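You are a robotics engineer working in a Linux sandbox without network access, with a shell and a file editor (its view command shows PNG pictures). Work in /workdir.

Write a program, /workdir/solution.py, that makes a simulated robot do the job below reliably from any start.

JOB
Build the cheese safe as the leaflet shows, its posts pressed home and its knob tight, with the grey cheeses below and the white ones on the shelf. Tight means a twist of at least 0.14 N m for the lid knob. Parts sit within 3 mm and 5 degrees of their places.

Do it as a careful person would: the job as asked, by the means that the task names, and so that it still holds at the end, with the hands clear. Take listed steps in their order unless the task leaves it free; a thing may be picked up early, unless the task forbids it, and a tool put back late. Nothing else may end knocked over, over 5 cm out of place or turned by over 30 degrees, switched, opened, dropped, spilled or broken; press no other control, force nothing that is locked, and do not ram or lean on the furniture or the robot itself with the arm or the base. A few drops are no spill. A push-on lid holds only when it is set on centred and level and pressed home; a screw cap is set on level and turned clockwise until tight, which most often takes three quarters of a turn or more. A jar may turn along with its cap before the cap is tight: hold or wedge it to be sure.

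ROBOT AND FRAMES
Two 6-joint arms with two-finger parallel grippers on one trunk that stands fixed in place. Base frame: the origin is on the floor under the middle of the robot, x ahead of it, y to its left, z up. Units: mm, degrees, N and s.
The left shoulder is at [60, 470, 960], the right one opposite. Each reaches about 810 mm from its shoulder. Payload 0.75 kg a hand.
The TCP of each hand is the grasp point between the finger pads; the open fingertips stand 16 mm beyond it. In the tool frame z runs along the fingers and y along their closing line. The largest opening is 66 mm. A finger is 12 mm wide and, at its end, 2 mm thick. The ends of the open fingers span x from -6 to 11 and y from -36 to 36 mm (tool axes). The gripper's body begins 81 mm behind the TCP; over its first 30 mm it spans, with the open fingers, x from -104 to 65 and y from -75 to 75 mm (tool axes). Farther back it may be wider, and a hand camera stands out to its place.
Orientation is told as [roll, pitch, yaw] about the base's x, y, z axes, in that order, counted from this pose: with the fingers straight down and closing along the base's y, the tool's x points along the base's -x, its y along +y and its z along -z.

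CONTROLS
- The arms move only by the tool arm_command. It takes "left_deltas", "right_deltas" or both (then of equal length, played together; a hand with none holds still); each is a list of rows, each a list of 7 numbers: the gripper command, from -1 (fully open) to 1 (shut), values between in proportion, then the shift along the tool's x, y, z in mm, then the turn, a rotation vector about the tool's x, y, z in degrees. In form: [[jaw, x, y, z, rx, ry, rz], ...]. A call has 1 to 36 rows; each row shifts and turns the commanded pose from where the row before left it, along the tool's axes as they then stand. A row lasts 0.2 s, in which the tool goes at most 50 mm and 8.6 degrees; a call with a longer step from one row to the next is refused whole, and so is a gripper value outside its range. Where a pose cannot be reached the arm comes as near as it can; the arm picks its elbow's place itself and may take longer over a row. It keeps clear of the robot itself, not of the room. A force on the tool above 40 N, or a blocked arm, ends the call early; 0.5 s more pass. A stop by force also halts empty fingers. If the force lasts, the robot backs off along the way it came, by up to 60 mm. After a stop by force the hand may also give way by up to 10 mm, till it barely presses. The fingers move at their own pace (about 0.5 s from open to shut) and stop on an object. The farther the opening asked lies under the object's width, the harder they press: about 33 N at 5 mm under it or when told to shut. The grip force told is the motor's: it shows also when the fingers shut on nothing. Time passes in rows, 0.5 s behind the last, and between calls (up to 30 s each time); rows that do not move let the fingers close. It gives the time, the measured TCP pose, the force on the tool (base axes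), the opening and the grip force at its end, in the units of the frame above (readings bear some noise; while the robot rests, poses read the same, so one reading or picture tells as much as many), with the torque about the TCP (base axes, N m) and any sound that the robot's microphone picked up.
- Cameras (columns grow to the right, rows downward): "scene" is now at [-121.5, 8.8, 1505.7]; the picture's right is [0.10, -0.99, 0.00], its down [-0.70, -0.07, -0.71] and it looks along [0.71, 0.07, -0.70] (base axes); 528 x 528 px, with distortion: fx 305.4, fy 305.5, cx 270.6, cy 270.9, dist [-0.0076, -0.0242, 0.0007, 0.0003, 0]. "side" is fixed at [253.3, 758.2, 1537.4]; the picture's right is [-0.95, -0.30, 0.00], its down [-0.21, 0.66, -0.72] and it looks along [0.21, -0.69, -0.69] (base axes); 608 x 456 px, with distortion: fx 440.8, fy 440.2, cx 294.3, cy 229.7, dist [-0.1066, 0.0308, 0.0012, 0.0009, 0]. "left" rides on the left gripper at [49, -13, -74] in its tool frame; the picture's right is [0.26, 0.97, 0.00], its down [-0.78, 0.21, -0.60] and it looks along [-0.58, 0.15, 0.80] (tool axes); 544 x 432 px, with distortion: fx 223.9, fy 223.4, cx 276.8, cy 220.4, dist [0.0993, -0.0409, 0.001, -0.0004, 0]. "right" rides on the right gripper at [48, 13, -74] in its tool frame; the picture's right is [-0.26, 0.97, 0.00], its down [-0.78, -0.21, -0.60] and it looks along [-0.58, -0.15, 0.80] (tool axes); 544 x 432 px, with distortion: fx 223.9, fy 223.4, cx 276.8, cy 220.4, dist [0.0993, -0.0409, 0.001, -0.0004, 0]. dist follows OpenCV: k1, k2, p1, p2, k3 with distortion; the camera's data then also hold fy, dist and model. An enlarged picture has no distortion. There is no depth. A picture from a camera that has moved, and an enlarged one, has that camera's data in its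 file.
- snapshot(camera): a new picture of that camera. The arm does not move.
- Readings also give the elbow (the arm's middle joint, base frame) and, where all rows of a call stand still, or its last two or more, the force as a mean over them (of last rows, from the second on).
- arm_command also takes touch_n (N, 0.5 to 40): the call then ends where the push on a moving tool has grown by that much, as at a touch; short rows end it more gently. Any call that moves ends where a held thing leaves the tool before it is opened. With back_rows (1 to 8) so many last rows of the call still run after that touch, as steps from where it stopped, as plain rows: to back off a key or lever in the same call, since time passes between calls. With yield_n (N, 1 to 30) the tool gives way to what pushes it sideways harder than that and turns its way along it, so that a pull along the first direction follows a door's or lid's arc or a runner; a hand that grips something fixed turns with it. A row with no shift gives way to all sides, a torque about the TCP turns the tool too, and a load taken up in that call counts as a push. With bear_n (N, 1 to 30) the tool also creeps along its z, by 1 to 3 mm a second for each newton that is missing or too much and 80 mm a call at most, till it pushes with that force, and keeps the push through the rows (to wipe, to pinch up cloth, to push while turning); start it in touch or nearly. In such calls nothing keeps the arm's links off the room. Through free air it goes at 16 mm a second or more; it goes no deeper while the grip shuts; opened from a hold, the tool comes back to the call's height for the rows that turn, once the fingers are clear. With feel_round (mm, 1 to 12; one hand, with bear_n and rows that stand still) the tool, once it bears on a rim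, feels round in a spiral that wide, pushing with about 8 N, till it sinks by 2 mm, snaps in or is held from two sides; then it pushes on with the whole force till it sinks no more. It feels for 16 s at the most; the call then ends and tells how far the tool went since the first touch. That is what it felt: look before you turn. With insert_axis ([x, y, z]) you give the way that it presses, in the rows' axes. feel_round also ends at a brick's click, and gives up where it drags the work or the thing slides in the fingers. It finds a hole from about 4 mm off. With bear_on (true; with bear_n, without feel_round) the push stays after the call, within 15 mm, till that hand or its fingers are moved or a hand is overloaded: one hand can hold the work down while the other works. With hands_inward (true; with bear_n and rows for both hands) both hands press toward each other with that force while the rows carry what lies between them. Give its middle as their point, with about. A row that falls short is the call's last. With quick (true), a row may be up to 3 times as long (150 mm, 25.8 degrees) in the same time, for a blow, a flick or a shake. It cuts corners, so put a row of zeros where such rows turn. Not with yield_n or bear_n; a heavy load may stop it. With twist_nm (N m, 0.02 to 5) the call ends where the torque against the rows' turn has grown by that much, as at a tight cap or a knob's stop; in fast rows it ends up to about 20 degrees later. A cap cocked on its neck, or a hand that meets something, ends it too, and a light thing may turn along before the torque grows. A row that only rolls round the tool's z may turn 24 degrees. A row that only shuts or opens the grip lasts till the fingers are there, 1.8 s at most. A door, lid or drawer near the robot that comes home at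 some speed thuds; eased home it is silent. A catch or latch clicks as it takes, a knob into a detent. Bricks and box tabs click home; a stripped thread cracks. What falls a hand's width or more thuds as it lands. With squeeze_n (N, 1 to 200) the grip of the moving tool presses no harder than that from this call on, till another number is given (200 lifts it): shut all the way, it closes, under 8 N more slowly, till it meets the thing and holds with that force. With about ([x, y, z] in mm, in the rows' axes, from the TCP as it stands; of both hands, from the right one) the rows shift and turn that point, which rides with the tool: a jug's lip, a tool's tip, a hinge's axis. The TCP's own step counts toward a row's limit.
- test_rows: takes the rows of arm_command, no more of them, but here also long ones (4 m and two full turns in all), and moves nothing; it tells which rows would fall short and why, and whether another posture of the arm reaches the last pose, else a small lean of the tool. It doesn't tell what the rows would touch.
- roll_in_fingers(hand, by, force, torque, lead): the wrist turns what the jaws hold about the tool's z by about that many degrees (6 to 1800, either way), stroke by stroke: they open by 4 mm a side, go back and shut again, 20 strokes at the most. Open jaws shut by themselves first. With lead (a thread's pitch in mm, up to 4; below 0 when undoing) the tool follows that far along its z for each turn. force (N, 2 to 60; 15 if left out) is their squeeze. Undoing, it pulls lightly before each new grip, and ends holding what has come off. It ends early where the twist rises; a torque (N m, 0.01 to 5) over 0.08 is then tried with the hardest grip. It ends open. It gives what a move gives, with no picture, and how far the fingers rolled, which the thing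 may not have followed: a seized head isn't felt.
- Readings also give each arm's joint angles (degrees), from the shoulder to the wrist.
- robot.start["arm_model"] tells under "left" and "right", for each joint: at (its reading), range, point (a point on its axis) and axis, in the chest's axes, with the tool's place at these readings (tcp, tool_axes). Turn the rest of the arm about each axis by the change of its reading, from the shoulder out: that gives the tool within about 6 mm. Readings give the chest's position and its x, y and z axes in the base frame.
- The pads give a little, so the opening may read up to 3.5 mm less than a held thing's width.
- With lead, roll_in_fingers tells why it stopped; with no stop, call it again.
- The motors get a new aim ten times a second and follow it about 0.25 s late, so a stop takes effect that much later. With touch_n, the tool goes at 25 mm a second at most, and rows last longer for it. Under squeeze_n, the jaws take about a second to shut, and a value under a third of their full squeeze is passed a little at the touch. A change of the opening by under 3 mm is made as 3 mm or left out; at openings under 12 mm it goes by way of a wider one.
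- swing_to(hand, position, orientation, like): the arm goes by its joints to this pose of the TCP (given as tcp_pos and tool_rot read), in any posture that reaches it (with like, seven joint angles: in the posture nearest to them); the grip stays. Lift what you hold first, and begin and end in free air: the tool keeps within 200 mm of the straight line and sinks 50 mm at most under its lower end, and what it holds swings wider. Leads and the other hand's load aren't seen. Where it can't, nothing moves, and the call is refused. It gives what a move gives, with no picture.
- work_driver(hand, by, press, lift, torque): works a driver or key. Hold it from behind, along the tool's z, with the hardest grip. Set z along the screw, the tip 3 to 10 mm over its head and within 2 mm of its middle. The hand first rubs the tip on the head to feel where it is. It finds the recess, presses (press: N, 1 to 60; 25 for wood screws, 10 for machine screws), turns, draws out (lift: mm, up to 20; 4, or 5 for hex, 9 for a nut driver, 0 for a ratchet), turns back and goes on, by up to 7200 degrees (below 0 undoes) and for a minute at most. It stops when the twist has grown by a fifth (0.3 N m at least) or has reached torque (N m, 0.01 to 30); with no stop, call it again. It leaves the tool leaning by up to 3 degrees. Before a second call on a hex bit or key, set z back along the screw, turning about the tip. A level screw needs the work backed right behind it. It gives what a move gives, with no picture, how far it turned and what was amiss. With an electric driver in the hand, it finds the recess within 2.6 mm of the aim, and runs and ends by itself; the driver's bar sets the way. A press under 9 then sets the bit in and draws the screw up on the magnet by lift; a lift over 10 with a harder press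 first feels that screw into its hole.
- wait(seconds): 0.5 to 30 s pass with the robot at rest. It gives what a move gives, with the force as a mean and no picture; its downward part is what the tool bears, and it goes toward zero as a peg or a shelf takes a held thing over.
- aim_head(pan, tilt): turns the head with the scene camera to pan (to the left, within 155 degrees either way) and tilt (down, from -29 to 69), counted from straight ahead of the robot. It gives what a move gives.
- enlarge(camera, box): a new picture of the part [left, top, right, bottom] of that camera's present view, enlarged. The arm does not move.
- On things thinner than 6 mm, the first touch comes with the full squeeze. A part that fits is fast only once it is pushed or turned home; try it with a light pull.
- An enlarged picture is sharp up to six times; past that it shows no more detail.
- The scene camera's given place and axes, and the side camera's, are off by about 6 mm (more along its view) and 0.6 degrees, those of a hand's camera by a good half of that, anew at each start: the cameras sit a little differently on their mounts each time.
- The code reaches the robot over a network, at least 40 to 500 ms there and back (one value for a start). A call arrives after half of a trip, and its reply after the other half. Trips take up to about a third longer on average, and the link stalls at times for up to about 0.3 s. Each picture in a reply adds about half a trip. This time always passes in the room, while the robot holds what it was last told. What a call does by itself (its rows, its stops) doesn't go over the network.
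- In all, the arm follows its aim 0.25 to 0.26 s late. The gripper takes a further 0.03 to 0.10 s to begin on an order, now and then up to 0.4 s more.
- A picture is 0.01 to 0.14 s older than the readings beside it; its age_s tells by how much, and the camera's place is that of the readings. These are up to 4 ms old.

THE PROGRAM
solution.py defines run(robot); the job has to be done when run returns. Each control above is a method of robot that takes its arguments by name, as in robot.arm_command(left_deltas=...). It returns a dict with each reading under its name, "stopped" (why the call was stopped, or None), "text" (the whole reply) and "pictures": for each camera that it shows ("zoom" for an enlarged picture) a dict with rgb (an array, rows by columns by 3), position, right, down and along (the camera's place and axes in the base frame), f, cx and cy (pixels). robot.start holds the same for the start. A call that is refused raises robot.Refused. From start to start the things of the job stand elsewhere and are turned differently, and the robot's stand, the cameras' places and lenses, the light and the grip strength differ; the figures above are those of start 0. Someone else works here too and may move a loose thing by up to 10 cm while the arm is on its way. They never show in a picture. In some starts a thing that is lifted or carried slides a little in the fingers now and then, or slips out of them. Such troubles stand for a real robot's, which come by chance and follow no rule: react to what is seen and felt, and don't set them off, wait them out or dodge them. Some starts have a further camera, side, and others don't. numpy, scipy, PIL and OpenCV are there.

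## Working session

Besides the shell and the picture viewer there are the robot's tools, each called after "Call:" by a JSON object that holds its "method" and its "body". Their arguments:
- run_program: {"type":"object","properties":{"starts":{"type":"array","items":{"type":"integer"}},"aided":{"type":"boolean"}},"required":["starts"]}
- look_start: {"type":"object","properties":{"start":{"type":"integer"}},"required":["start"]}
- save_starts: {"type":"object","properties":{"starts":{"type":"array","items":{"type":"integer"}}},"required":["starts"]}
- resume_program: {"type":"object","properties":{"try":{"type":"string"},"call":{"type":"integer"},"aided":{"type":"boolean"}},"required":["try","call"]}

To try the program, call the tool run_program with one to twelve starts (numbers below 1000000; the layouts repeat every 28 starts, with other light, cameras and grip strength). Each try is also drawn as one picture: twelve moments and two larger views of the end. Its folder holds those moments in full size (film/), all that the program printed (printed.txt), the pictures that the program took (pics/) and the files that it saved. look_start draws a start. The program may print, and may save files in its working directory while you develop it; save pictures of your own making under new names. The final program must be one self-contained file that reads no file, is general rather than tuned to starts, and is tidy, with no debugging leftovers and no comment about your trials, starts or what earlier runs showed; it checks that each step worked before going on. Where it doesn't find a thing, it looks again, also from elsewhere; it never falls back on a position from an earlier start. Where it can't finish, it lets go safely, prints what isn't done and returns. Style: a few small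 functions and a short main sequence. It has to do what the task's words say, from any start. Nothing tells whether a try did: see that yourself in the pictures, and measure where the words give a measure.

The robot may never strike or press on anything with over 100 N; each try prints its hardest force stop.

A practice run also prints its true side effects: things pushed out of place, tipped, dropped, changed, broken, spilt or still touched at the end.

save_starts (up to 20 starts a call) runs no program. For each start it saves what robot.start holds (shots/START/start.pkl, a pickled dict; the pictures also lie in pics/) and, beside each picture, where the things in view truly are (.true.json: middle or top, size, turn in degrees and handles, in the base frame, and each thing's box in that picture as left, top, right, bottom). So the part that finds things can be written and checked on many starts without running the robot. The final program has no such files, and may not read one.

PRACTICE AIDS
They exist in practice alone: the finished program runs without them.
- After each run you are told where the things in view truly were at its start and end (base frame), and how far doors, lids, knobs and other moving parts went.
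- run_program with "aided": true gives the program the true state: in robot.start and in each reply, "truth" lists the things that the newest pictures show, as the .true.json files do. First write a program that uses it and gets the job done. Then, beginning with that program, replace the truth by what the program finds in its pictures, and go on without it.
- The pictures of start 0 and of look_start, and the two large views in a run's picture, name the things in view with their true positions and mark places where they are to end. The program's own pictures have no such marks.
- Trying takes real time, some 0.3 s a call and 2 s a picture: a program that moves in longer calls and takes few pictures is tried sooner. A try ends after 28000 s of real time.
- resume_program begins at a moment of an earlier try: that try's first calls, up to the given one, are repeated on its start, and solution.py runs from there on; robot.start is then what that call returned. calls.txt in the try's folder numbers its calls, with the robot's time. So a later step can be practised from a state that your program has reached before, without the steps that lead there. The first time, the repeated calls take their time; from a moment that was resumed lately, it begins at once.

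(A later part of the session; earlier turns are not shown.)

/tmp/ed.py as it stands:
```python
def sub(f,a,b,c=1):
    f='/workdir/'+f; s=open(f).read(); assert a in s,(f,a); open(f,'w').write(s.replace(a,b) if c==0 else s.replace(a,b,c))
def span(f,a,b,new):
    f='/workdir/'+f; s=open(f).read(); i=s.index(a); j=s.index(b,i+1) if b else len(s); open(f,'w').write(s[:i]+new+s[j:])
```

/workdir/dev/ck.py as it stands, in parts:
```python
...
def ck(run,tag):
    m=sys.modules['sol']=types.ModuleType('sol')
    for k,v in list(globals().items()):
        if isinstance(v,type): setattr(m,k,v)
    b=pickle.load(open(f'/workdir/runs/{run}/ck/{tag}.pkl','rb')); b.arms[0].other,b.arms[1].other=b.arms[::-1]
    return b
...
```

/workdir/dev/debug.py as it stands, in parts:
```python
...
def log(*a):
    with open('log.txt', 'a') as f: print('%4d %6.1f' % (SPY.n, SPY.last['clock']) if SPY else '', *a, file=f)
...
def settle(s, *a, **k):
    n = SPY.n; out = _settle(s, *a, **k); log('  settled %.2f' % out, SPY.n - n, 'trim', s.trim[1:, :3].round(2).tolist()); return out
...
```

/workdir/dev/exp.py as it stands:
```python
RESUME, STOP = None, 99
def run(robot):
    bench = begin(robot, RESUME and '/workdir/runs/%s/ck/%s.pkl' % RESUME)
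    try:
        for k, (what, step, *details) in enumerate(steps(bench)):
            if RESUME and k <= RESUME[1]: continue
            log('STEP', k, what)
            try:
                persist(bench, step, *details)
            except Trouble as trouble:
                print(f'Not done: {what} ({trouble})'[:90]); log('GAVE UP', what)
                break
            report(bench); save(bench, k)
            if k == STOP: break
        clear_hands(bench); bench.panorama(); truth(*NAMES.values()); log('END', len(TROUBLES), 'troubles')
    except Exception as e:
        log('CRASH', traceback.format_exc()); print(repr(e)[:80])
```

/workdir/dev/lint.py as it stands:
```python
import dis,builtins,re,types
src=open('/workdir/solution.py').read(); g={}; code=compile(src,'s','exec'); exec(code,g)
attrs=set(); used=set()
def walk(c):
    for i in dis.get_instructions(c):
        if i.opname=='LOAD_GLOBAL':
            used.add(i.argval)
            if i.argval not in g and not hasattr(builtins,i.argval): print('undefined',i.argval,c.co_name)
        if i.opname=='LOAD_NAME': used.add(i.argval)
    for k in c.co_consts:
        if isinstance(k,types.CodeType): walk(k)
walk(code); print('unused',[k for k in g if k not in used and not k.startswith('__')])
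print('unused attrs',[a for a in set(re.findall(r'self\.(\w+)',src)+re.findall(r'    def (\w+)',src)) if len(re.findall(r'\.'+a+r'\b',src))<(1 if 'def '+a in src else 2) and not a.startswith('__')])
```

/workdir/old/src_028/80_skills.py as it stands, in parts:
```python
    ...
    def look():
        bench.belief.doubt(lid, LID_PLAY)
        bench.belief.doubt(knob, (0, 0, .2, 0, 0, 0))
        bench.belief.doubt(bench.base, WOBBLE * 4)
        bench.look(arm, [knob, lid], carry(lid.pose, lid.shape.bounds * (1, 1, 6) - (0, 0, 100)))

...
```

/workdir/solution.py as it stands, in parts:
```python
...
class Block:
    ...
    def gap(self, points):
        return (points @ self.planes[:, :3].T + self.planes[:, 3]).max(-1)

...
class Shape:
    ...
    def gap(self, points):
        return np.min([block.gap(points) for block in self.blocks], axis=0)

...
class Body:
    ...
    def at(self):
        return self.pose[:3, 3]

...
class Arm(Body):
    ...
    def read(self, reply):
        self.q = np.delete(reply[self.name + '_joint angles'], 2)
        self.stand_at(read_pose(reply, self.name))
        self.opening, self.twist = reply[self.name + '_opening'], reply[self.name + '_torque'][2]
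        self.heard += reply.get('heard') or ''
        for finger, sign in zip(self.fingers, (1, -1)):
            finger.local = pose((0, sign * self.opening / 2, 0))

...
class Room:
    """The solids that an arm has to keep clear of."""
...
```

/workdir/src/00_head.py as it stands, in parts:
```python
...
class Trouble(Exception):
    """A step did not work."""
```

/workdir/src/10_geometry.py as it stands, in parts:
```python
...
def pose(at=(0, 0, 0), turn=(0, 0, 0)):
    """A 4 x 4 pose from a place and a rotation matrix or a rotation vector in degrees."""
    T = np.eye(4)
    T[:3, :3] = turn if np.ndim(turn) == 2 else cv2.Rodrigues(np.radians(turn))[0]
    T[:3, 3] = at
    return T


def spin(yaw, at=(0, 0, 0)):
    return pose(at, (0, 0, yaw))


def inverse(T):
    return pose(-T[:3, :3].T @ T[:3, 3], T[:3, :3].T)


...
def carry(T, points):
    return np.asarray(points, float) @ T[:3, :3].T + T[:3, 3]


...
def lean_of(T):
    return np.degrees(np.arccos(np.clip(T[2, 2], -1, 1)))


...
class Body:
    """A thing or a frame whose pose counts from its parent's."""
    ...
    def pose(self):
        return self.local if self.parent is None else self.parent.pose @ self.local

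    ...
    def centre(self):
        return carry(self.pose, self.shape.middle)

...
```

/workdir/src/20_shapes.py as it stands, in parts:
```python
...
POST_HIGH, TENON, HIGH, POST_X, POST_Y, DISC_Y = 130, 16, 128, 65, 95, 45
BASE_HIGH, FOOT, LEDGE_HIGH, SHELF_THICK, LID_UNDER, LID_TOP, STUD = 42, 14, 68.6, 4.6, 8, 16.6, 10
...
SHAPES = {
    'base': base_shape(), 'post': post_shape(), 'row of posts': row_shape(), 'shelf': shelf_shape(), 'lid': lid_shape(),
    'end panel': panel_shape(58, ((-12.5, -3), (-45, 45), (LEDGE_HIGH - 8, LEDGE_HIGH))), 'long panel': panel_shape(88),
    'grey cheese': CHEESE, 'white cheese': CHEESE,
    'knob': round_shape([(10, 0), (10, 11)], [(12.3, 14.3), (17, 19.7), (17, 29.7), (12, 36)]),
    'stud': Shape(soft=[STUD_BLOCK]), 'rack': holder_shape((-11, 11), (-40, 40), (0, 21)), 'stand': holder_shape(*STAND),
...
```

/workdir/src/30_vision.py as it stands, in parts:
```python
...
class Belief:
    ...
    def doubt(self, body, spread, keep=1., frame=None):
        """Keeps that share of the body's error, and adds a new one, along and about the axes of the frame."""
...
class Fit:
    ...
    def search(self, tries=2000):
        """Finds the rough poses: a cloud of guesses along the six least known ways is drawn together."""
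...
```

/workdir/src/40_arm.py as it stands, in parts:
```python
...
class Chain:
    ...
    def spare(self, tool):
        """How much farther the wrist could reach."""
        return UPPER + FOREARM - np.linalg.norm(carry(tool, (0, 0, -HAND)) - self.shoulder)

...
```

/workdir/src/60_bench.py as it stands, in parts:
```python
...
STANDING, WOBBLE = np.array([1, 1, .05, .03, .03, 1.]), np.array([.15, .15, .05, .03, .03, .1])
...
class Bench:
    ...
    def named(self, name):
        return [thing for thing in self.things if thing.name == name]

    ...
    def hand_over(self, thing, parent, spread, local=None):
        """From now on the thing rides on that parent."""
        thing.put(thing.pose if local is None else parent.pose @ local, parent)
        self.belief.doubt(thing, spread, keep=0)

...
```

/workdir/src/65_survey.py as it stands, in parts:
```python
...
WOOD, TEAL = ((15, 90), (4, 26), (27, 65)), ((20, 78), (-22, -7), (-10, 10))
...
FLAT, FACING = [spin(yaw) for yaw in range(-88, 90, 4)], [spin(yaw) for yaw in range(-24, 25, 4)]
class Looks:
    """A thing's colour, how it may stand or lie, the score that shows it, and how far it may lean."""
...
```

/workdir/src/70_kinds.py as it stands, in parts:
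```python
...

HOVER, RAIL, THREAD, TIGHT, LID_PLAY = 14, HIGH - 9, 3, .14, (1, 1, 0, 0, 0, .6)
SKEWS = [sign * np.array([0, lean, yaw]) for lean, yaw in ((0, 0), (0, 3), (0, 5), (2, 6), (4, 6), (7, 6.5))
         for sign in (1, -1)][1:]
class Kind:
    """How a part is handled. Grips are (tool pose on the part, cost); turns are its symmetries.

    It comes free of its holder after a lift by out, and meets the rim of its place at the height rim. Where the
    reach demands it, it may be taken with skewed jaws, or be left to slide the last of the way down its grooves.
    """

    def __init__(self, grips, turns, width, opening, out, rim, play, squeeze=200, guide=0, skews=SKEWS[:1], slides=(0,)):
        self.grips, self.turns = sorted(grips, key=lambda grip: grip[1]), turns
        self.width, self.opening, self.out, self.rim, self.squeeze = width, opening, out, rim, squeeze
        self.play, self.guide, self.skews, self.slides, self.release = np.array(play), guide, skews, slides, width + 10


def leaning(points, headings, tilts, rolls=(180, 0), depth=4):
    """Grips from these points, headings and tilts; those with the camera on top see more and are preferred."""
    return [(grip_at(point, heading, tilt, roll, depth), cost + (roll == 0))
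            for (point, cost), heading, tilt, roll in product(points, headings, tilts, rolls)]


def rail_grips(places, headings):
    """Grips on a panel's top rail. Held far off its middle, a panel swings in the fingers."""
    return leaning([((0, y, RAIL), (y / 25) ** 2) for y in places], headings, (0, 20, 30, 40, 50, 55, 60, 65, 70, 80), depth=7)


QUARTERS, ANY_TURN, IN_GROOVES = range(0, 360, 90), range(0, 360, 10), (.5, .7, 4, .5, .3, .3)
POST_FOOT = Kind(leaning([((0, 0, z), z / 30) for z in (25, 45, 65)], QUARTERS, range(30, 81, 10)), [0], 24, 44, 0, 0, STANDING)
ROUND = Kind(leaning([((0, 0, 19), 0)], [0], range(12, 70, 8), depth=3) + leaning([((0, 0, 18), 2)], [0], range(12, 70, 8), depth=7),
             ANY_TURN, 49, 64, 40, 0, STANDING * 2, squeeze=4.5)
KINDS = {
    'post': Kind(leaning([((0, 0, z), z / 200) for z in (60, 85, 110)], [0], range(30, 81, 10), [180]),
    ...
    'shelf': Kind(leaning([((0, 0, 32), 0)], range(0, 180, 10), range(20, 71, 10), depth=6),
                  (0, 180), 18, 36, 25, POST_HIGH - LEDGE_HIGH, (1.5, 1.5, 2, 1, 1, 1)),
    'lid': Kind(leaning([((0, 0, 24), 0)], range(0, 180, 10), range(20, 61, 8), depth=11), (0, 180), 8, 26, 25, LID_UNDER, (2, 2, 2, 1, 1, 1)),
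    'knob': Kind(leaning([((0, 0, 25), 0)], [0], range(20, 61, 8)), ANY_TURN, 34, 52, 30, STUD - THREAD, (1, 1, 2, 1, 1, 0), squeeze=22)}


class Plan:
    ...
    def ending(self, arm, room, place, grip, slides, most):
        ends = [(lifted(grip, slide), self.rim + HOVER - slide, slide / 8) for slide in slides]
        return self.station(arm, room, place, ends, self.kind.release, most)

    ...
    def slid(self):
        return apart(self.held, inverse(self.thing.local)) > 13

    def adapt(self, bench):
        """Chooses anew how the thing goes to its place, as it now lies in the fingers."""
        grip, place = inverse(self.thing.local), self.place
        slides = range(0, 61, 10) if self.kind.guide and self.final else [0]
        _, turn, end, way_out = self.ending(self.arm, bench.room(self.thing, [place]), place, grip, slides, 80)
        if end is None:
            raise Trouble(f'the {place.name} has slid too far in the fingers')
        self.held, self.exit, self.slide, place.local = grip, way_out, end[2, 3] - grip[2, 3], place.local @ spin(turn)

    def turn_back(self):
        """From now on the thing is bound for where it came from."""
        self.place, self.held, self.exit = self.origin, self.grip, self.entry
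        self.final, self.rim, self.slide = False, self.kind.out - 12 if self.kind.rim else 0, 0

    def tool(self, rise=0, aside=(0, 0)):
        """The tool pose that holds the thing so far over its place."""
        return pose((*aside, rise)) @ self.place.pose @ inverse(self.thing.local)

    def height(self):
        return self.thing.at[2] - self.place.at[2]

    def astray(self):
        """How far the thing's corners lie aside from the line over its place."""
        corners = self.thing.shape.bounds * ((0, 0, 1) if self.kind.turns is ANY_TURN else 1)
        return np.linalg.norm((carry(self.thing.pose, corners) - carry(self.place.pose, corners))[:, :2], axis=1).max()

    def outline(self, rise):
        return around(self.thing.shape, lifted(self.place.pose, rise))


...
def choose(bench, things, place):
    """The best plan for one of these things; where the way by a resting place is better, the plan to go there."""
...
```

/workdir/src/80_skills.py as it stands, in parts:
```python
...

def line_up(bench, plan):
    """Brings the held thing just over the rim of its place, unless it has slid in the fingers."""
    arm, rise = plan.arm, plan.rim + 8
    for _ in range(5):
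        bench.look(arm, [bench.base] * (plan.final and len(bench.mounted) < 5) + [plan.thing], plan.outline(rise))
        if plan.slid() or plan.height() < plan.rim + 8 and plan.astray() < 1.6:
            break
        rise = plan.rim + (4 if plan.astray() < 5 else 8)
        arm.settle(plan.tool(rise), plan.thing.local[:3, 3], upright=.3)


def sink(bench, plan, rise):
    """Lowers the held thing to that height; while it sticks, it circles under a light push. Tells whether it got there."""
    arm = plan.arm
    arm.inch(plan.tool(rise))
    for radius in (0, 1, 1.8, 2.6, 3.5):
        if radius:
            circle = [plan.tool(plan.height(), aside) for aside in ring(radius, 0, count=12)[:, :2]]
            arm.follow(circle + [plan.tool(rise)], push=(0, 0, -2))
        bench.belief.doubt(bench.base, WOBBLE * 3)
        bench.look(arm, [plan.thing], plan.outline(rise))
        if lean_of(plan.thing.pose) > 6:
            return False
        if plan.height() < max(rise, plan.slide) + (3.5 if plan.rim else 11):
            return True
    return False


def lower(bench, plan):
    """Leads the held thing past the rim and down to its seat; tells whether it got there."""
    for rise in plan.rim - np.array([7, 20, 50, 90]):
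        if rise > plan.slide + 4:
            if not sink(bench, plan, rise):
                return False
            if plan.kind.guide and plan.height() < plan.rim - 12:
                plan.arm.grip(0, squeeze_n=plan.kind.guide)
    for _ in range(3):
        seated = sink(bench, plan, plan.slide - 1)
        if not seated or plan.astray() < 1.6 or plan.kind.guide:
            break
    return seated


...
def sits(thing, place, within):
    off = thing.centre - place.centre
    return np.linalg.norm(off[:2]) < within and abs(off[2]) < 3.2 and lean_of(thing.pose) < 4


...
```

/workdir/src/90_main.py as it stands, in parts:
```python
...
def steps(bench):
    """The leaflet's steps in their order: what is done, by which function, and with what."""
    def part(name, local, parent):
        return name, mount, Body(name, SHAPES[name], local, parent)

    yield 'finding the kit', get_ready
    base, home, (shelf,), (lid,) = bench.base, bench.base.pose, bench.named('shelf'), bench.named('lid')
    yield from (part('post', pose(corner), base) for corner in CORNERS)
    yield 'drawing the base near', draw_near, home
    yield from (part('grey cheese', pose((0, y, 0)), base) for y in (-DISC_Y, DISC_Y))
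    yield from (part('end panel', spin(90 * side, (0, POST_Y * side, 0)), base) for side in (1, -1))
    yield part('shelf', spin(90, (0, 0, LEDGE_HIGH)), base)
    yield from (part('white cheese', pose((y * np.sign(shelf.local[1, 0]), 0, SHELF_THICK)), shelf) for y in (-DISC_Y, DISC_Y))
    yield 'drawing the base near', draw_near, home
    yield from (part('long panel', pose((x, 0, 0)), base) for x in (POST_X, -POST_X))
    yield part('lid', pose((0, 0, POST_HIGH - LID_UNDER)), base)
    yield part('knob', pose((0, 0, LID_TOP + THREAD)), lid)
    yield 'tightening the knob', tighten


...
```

```bash
cd /workdir && cat > /tmp/e.py <<'EOF'
import sys; sys.path.insert(0,'dev')
from ed import *
span('src/80_skills.py','def line_up(','def sink(','''def line_up(bench, plan):
    """Brings the held thing just over the rim, unless it has slid in the fingers. A stretched arm holds its height badly."""
    arm, thing = plan.arm, plan.thing
    rise = plan.rim + np.interp(arm.chain.spare(plan.tool(plan.rim)), (15, 45), (9, 4))
    for attempt in range(7):
        if attempt:
            arm.settle(plan.tool(rise + 3 * (plan.astray() > 5)), thing.local[:3, 3], upright=.15)
        bench.look(arm, [bench.base] * (plan.final and len(bench.mounted) < 5) + [thing], plan.outline(plan.rim + 8))
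        if plan.slid() or plan.height() < rise + 4 and plan.astray() < 1.4 + .15 * attempt:
            break


''')
sub('src/80_skills.py','''        if lean_of(plan.thing.pose) > 6:
            return False
        if plan.height() < max''','''        if lean_of(plan.thing.pose) > (3 if plan.kind.guide and plan.final else 6):
            return False
        if plan.height() < max''')
sub('src/80_skills.py','np.array([7, 20, 50, 90])','np.array([9, 22, 50, 90])')
sub('src/80_skills.py','''    for _ in range(3):
        seated = sink(bench, plan, plan.slide - 1)
''','''    if plan.kind.loose and plan.final:
        return sink(bench, plan, 1.5) and centre(bench, plan)
    for _ in range(3):
        seated = sink(bench, plan, plan.slide - 1)
''')
sub('src/80_skills.py','def lower(bench, plan):','''def centre(bench, plan):
    """Centres a thing that its seat does not guide. It hangs just clear of the seat, so that nothing drags at it."""
    for within in (.8, .9, 1, 1.2, 1.4):
        if sits(plan.thing, plan.place, within):
            break
        plan.arm.settle(plan.tool(1.5), carry(plan.thing.local, plan.thing.shape.middle), within=.5, upright=.25)
        bench.look(plan.arm, [plan.thing], plan.outline(0))
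    return plan.height() < 8


def lower(bench, plan):''')
sub('src/80_skills.py','''    bench.belief.doubt(bench.base, WOBBLE * 3)
    bench.look(arm, [thing], plan.outline(0))
''','''    bench.belief.doubt(bench.base, WOBBLE * 3)
    bench.look(arm, [thing], plan.outline(0))
    if thing.name == 'lid' and plan.final and sits(thing, plan.place, 5):
        bench.hand_over(thing, plan.place.parent, LID_SEAT, plan.place.local)
        bench.look(arm, [thing], plan.outline(0))
''')
sub('src/70_kinds.py','HOVER, RAIL, THREAD, TIGHT, LID_PLAY = 14, HIGH - 9, 3, .14, (1, 1, 0, 0, 0, .6)',
 'HOVER, RAIL, THREAD, TIGHT = 14, HIGH - 9, 3, .14\nLID_SEAT, LID_PLAY = (1.3, 1.3, .4, .15, .15, 1), (1, 1, 0, 0, 0, .6)')
sub('src/70_kinds.py','''    reach demands it, it may be taken with skewed jaws, or be left to slide the last of the way down its grooves.
''','''    reach demands it, it may be taken with skewed jaws, or be left to slide the last of the way down its grooves.
    A loose part is not centred by its seat.
''')
sub('src/70_kinds.py','''out, rim, play, squeeze=200, guide=0, skews=SKEWS[:1], slides=(0,)):
        self.grips, self.turns = sorted(grips, key=lambda grip: grip[1]), turns
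''','''out, rim, play,
                 squeeze=200, guide=0, skews=SKEWS[:1], slides=(0,), loose=False):
        self.grips, self.turns, self.loose = sorted(grips, key=lambda grip: grip[1]), turns, loose
''')
sub('src/70_kinds.py','''ROUND = Kind(leaning([((0, 0, 19), 0)], [0], range(12, 70, 8), depth=3) + leaning([((0, 0, 18), 2)], [0], range(12, 70, 8), depth=7),
             ANY_TURN, 49, 64, 40, 0, STANDING * 2, squeeze=4.5)''','''ROUND = Kind(leaning([((0, 0, 19), 0)], [0], range(12, 70, 8), depth=3)
             + leaning([((0, 0, 18), 2)], [0], range(12, 70, 8), depth=7),
             ANY_TURN, 49, 64, 40, 0, STANDING * 2, squeeze=4.5, loose=True)''')
sub('src/70_kinds.py','(1.5, 1.5, 2, 1, 1, 1)),','(1.5, 1.5, 2, 1, 1, 1), loose=True),')
sub('src/70_kinds.py',''', depth=11), (0, 180), 8, 26,''',''', depth=11),
                (0, 180), 8, 26,''')
sub('src/70_kinds.py','''range(20, 61, 8)), ANY_TURN, 34,''','''range(20, 61, 8)),
                 ANY_TURN, 34,''')
sub('src/70_kinds.py','''range(30, 81, 10)), [0], 24, 44, 0, 0, STANDING)''','''range(30, 81, 10)),
                 [0], 24, 44, 0, 0, STANDING)''')
sub('src/70_kinds.py','''    return leaning([((0, y, RAIL), (y / 25) ** 2) for y in places], headings, (0, 20, 30, 40, 50, 55, 60, 65, 70, 80), depth=7)''',
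'''    points = [((0, y, RAIL), (y / 25) ** 2) for y in places]
    return leaning(points, headings, (0, 20, 30, 40, 50, 55, 60, 65, 70, 80), depth=7)''')
span('src/70_kinds.py','    def adapt(','    def turn_back','''    def adapt(self, bench):
        """Chooses anew how the thing goes to its place, as it now lies in the fingers.

        A panel that no longer gets there goes into the opposite grooves, if they are free, to be gripped afresh.
        """
        grip, place, grooved = inverse(self.thing.local), self.place, self.kind.guide > 0 and self.final
        free = grooved and all(thing.name != place.name for thing in bench.mounted.values())
        for local in [place.local] + [spin(180) @ place.local] * free:
            spot = Body(place.name, place.shape, local, place.parent)
            room, slides = bench.room(self.thing, [spot]), range(0, 61, 10) if grooved else [0]
            _, turn, end, way_out = self.ending(self.arm, room, spot, grip, slides, 80)
            if end is not None:
                self.held, self.exit, self.slide, place.local = grip, way_out, end[2, 3] - grip[2, 3], local @ spin(turn)
                return
        raise Trouble(f'the {place.name} has slid too far in the fingers')

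''')
sub('src/90_main.py','''    yield from (part('white cheese', pose((y * np.sign(shelf.local[1, 0]), 0, SHELF_THICK)), shelf) for y in (-DISC_Y, DISC_Y))''',
'''    left = np.sign(shelf.local[1, 0])
    yield from (part('white cheese', pose((y * left, 0, SHELF_THICK)), shelf) for y in (-DISC_Y, DISC_Y))''')
EOF
python3 /tmp/e.py && ./mk.sh dev/debug.py dev/exp.py && python3 dev/lint.py; ./mk.sh; awk 'length>125{print FILENAME": "FNR": "length}' src/*.py
python3 - <<'EOF'
import re,glob,numpy as np
A=[]
for f in glob.glob('/workdir/runs/03[2]*/log.txt')+glob.glob('/workdir/runs/028*/log.txt'):
    name=''
    for l in open(f):
        if ' PLAN ' in l: name=l
        m=re.search(r'REL True \((.*?)\) \[(.*)\]',l)
        if m and 'panel' in name: v=np.array(m[2].split(),float); A.append(np.hypot(v[3],v[4]))
print(len(A),np.sort(A)[-12:].round(1))
EOF
cat dev/ck.py | head -40
```

```text
unused ['run', 'LOG']
unused attrs ['worth', 'call', 'clear', 'wrapper', 'part']
src/65_survey.py: 27: 130
src/65_survey.py: 211: 138
362 [1.2 1.3 1.3 1.3 1.3 1.4 1.4 1.4 1.6 1.8 2.1 2.6]
# loads a checkpoint offline: b = ck('017_start6','grey0')
exec(open('/workdir/dev/plans.py').read().split("if __name__")[0])
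import types
class Spy:
    pass
def log(*a): pass
def ck(run,tag):
    m=sys.modules['sol']=types.ModuleType('sol')
    for k,v in list(globals().items()):
        if isinstance(v,type): setattr(m,k,v)
    b=pickle.load(open(f'/workdir/runs/{run}/ck/{tag}.pkl','rb')); b.arms[0].other,b.arms[1].other=b.arms[::-1]
    return b
def loadview(run,n):
    d=pickle.load(open(f'/workdir/runs/{run}/views/{n:04d}.pkl','rb'))
    d['rgb']=cv2.imdecode(d['rgb'],1)[...,::-1].copy()
    v=View(d,Camera(d['name'],d,d['T'],None)); sh={**SHAPES,'hand':GRIPPER}
    return v,[Body(nm,sh[nm],T) for nm,T,p in d['bodies'] if nm in sh],[p for nm,T,p in d['bodies'] if nm in sh]
```

```bash
cd /workdir && sed -n '25,28p;205,214p' src/65_survey.py && cat > /tmp/ad.py <<'EOF'
import sys; sys.path.insert(0,'dev')
from ck import *
b=ck('032_start140',13)
place=Body('long panel',SHAPES['long panel'],pose((POST_X,0,0)),b.base)
p=choose(b,b.named('long panel'),place); print(p.arm.name,p.cost)
for piv in (-7,7,-14,14):
    p=choose(b,b.named('long panel'),place); th=p.thing; home=(th.local,th.parent)
    th.parent=p.arm.hand; c=pose(p.grip[:3,3]); th.local=inverse(p.grip)@c@pose((0,0,0),(piv,0,0))@inverse(c)
    try: p.adapt(b); print(piv,p.place.local[:3,3],p.slide)
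    except Trouble as t: print(piv,t)
    th.local,th.parent=p.place.local,b.base
    q=choose(b,[th],place); print('  again',q.arm.name,q.cost,q.final)
    th.local,th.parent=home
EOF
timeout 250 python3 /tmp/ad.py; sed -n 1,30p dev/sim.py
```

```text
LOOKS = {
    'base': Looks(WOOD, [lifted(T, BASE_HIGH) for T in FLAT], .33), 'lid': Looks(WOOD, FLAT, .4), 'shelf': Looks(WOOD, FLAT, .33),
    'row of posts': Looks(WOOD, FACING, .25), 'post': Looks(WOOD, [], .25, on_its_side(12, 57, range(0, 360, 6))),
    stances = all_over(looks.standing + looks.lying, bench.table.at[2])
    stances += [pose(top.at + (0, 0, TOPS[top.name])) @ T for top, T in product(tops, looks.standing + looks.lying)]
    for view in lookouts(bench):
        T = find(bench, view, thing.name, stances, looks.spread, hints)
        if T is not None:
            centre = carry(T, [thing.shape.middle])
            under = [top for top in tops if centre[0, 2] > top.at[2] and Room([top]).gap(centre * (1, 1, 0) + (0, 0, top.centre[2])) < 10]
            thing.put(T, max(under, key=lambda top: top.at[2], default=bench.table))
            return pin(bench, view, [thing])
    raise Trouble(f'the {thing.name} is nowhere to be seen')
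left 7.955343780202043
-7 [-65.   0.   0.] 10.000000000000014
  again left 7.9781767284862735 True
7 [65.  0.  0.] 30.0
  again left 7.556391115314897 True
-14 [-65.   0.   0.] 0.0
  again left 7.9781767284862735 True
14 [65.  0.  0.] 30.0
  again left 7.556391115314897 True
# kinematic dry run of the whole job: python3 dev/sim.py layouts...
exec(open('/workdir/dev/ck.py').read())
import traceback
STAT={}
def note(k,v): STAT[k]=min(STAT.get(k,1e9),v)
def drive(commands,**how):
    for arm,goals in commands.items():
        room=B.room(arm.load,arm.other.parts)
        for T in goals:
            note('spare',arm.chain.spare(T)); arm.stand_at(T); arm.command=T
            note('lim',min((arm.q-LIMITS[:,0]).min(),(LIMITS[:,1]-arm.q).min()))
            if TRAVEL[0]:
                note('hand',room.clearance(arm.chain,arm.q,max(arm.jaw,arm.opening)))
                if arm.load: note('load',min(room.gap(carry(arm.load.pose,p)) for p in arm.load.shape.skins()))
        arm.heard+='snap'
        if arm.jaw>0: arm.opening=arm.jaw
        elif not arm.load: arm.opening=WIDTH[0]
        arm.twist=.3 if STAT.get('n',0)>30 else 0; STAT['n']=STAT.get('n',0)+1
TRAVEL=[0];WIDTH=[0]
Arm.lag=lambda s,q,w:0*q
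Arm.swing=lambda s,*a,**k:None
Bench.look=lambda *a,**k:None
Bench.match=lambda s,v,seen,*a,**k:seen
Bench.view=lambda *a,**k:None
_t=Bench.travel
def travel(s,*a):
    TRAVEL[0]=1
    try: _t(s,*a)
    finally: TRAVEL[0]=0
Bench.travel=travel
```

```bash
cd /workdir && cat > /tmp/e.py <<'EOF'
import sys; sys.path.insert(0,'dev')
from ed import *
sub('src/65_survey.py',"""'lid': Looks(WOOD, FLAT, .4), 'shelf'""","""
    'lid': Looks(WOOD, FLAT, .4), 'shelf'""")
sub('src/65_survey.py',"""BASE_HIGH) for T in FLAT], .33), \n""","""BASE_HIGH) for T in FLAT], .33),\n""")
sub('src/65_survey.py',"""            under = [top for top in tops if centre[0, 2] > top.at[2] and Room([top]).gap(centre * (1, 1, 0) + (0, 0, top.centre[2])) < 10]
""","""            under = [top for top in tops
                     if centre[0, 2] > top.at[2] and Room([top]).gap(centre * (1, 1, 0) + (0, 0, top.centre[2])) < 10]
""")
EOF
python3 /tmp/e.py; sed -n 31,70p dev/sim.py | tail -12 | cut -c1-160; timeout 280 python3 dev/sim.py 1,18,0 3 2>&1 | tail -22 | cut -c1-150; ./mk.sh dev/debug.py dev/exp.py; python3 dev/lint.py; ./mk.sh; python3 -c "import ast;ast.parse(open('solution.py').read())"; grep -nE "log\(|pickle|open\(" solution.py
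```

```text
            if step is mount:
                th=[x for x in B.named(d[0].name) if x not in B.mounted.values()][0]; th.local,th.parent=d[0].local,d[0].parent; B.mounted[d[0]]=th; th.local=d[
            else: B.base.put(handy_pose(B,d[0]),B.table)
            continue
        STAT.clear(); OUT.append('| %d'%k)
        try: persist(B,step,*d,tries=3)
        except Trouble: OUT.append('GAVEUP'); break
        OUT+=['%s=%.0f'%(n,STAT[n]) for n,lim in (('spare',10),('lim',4),('hand',5),('load',5)) if STAT.get(n,99)<lim]
    print(st,"y0",round(B.base.at[1]),off[:3,3].round(),' '.join(OUT),'%.0fs'%(time.time()-t),flush=True)
if __name__=='__main__':
    first,last,jig=map(int,sys.argv[1].split(','))
    for st in sys.argv[2:]: dry(int(st),first,last,jig)
3 y0 40 [ 0. -0.  0.] | 1 l/1 | 2 r/2 | 3 l/1 | 4 r/1 | 5 [-38,10,12] l/2 r/2 | 6 l/2 | 7 l/6 | 8 lg6/2 | 9 rg-7/3 | 10 l/1 | 11 l/2 | 12 l/3 | 13 [-4
unused ['run', 'LOG']
unused attrs ['worth', 'call', 'clear', 'wrapper', 'part']
```

```bash
cd /workdir && mkdir -p old/src_034 && cp src/*.py old/src_034/ && cat src/*.py | cmp - solution.py; tail -12 solution.py
```

```text
    clear_away(bench)


def run(robot):
    bench = Bench(robot)
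    for what, step, *details in steps(bench):
        try:
            persist(bench, step, *details)
        except Trouble as trouble:
            print(f'Not done: {what} and all that follows ({trouble}).')
            break
    clear_hands(bench)
```

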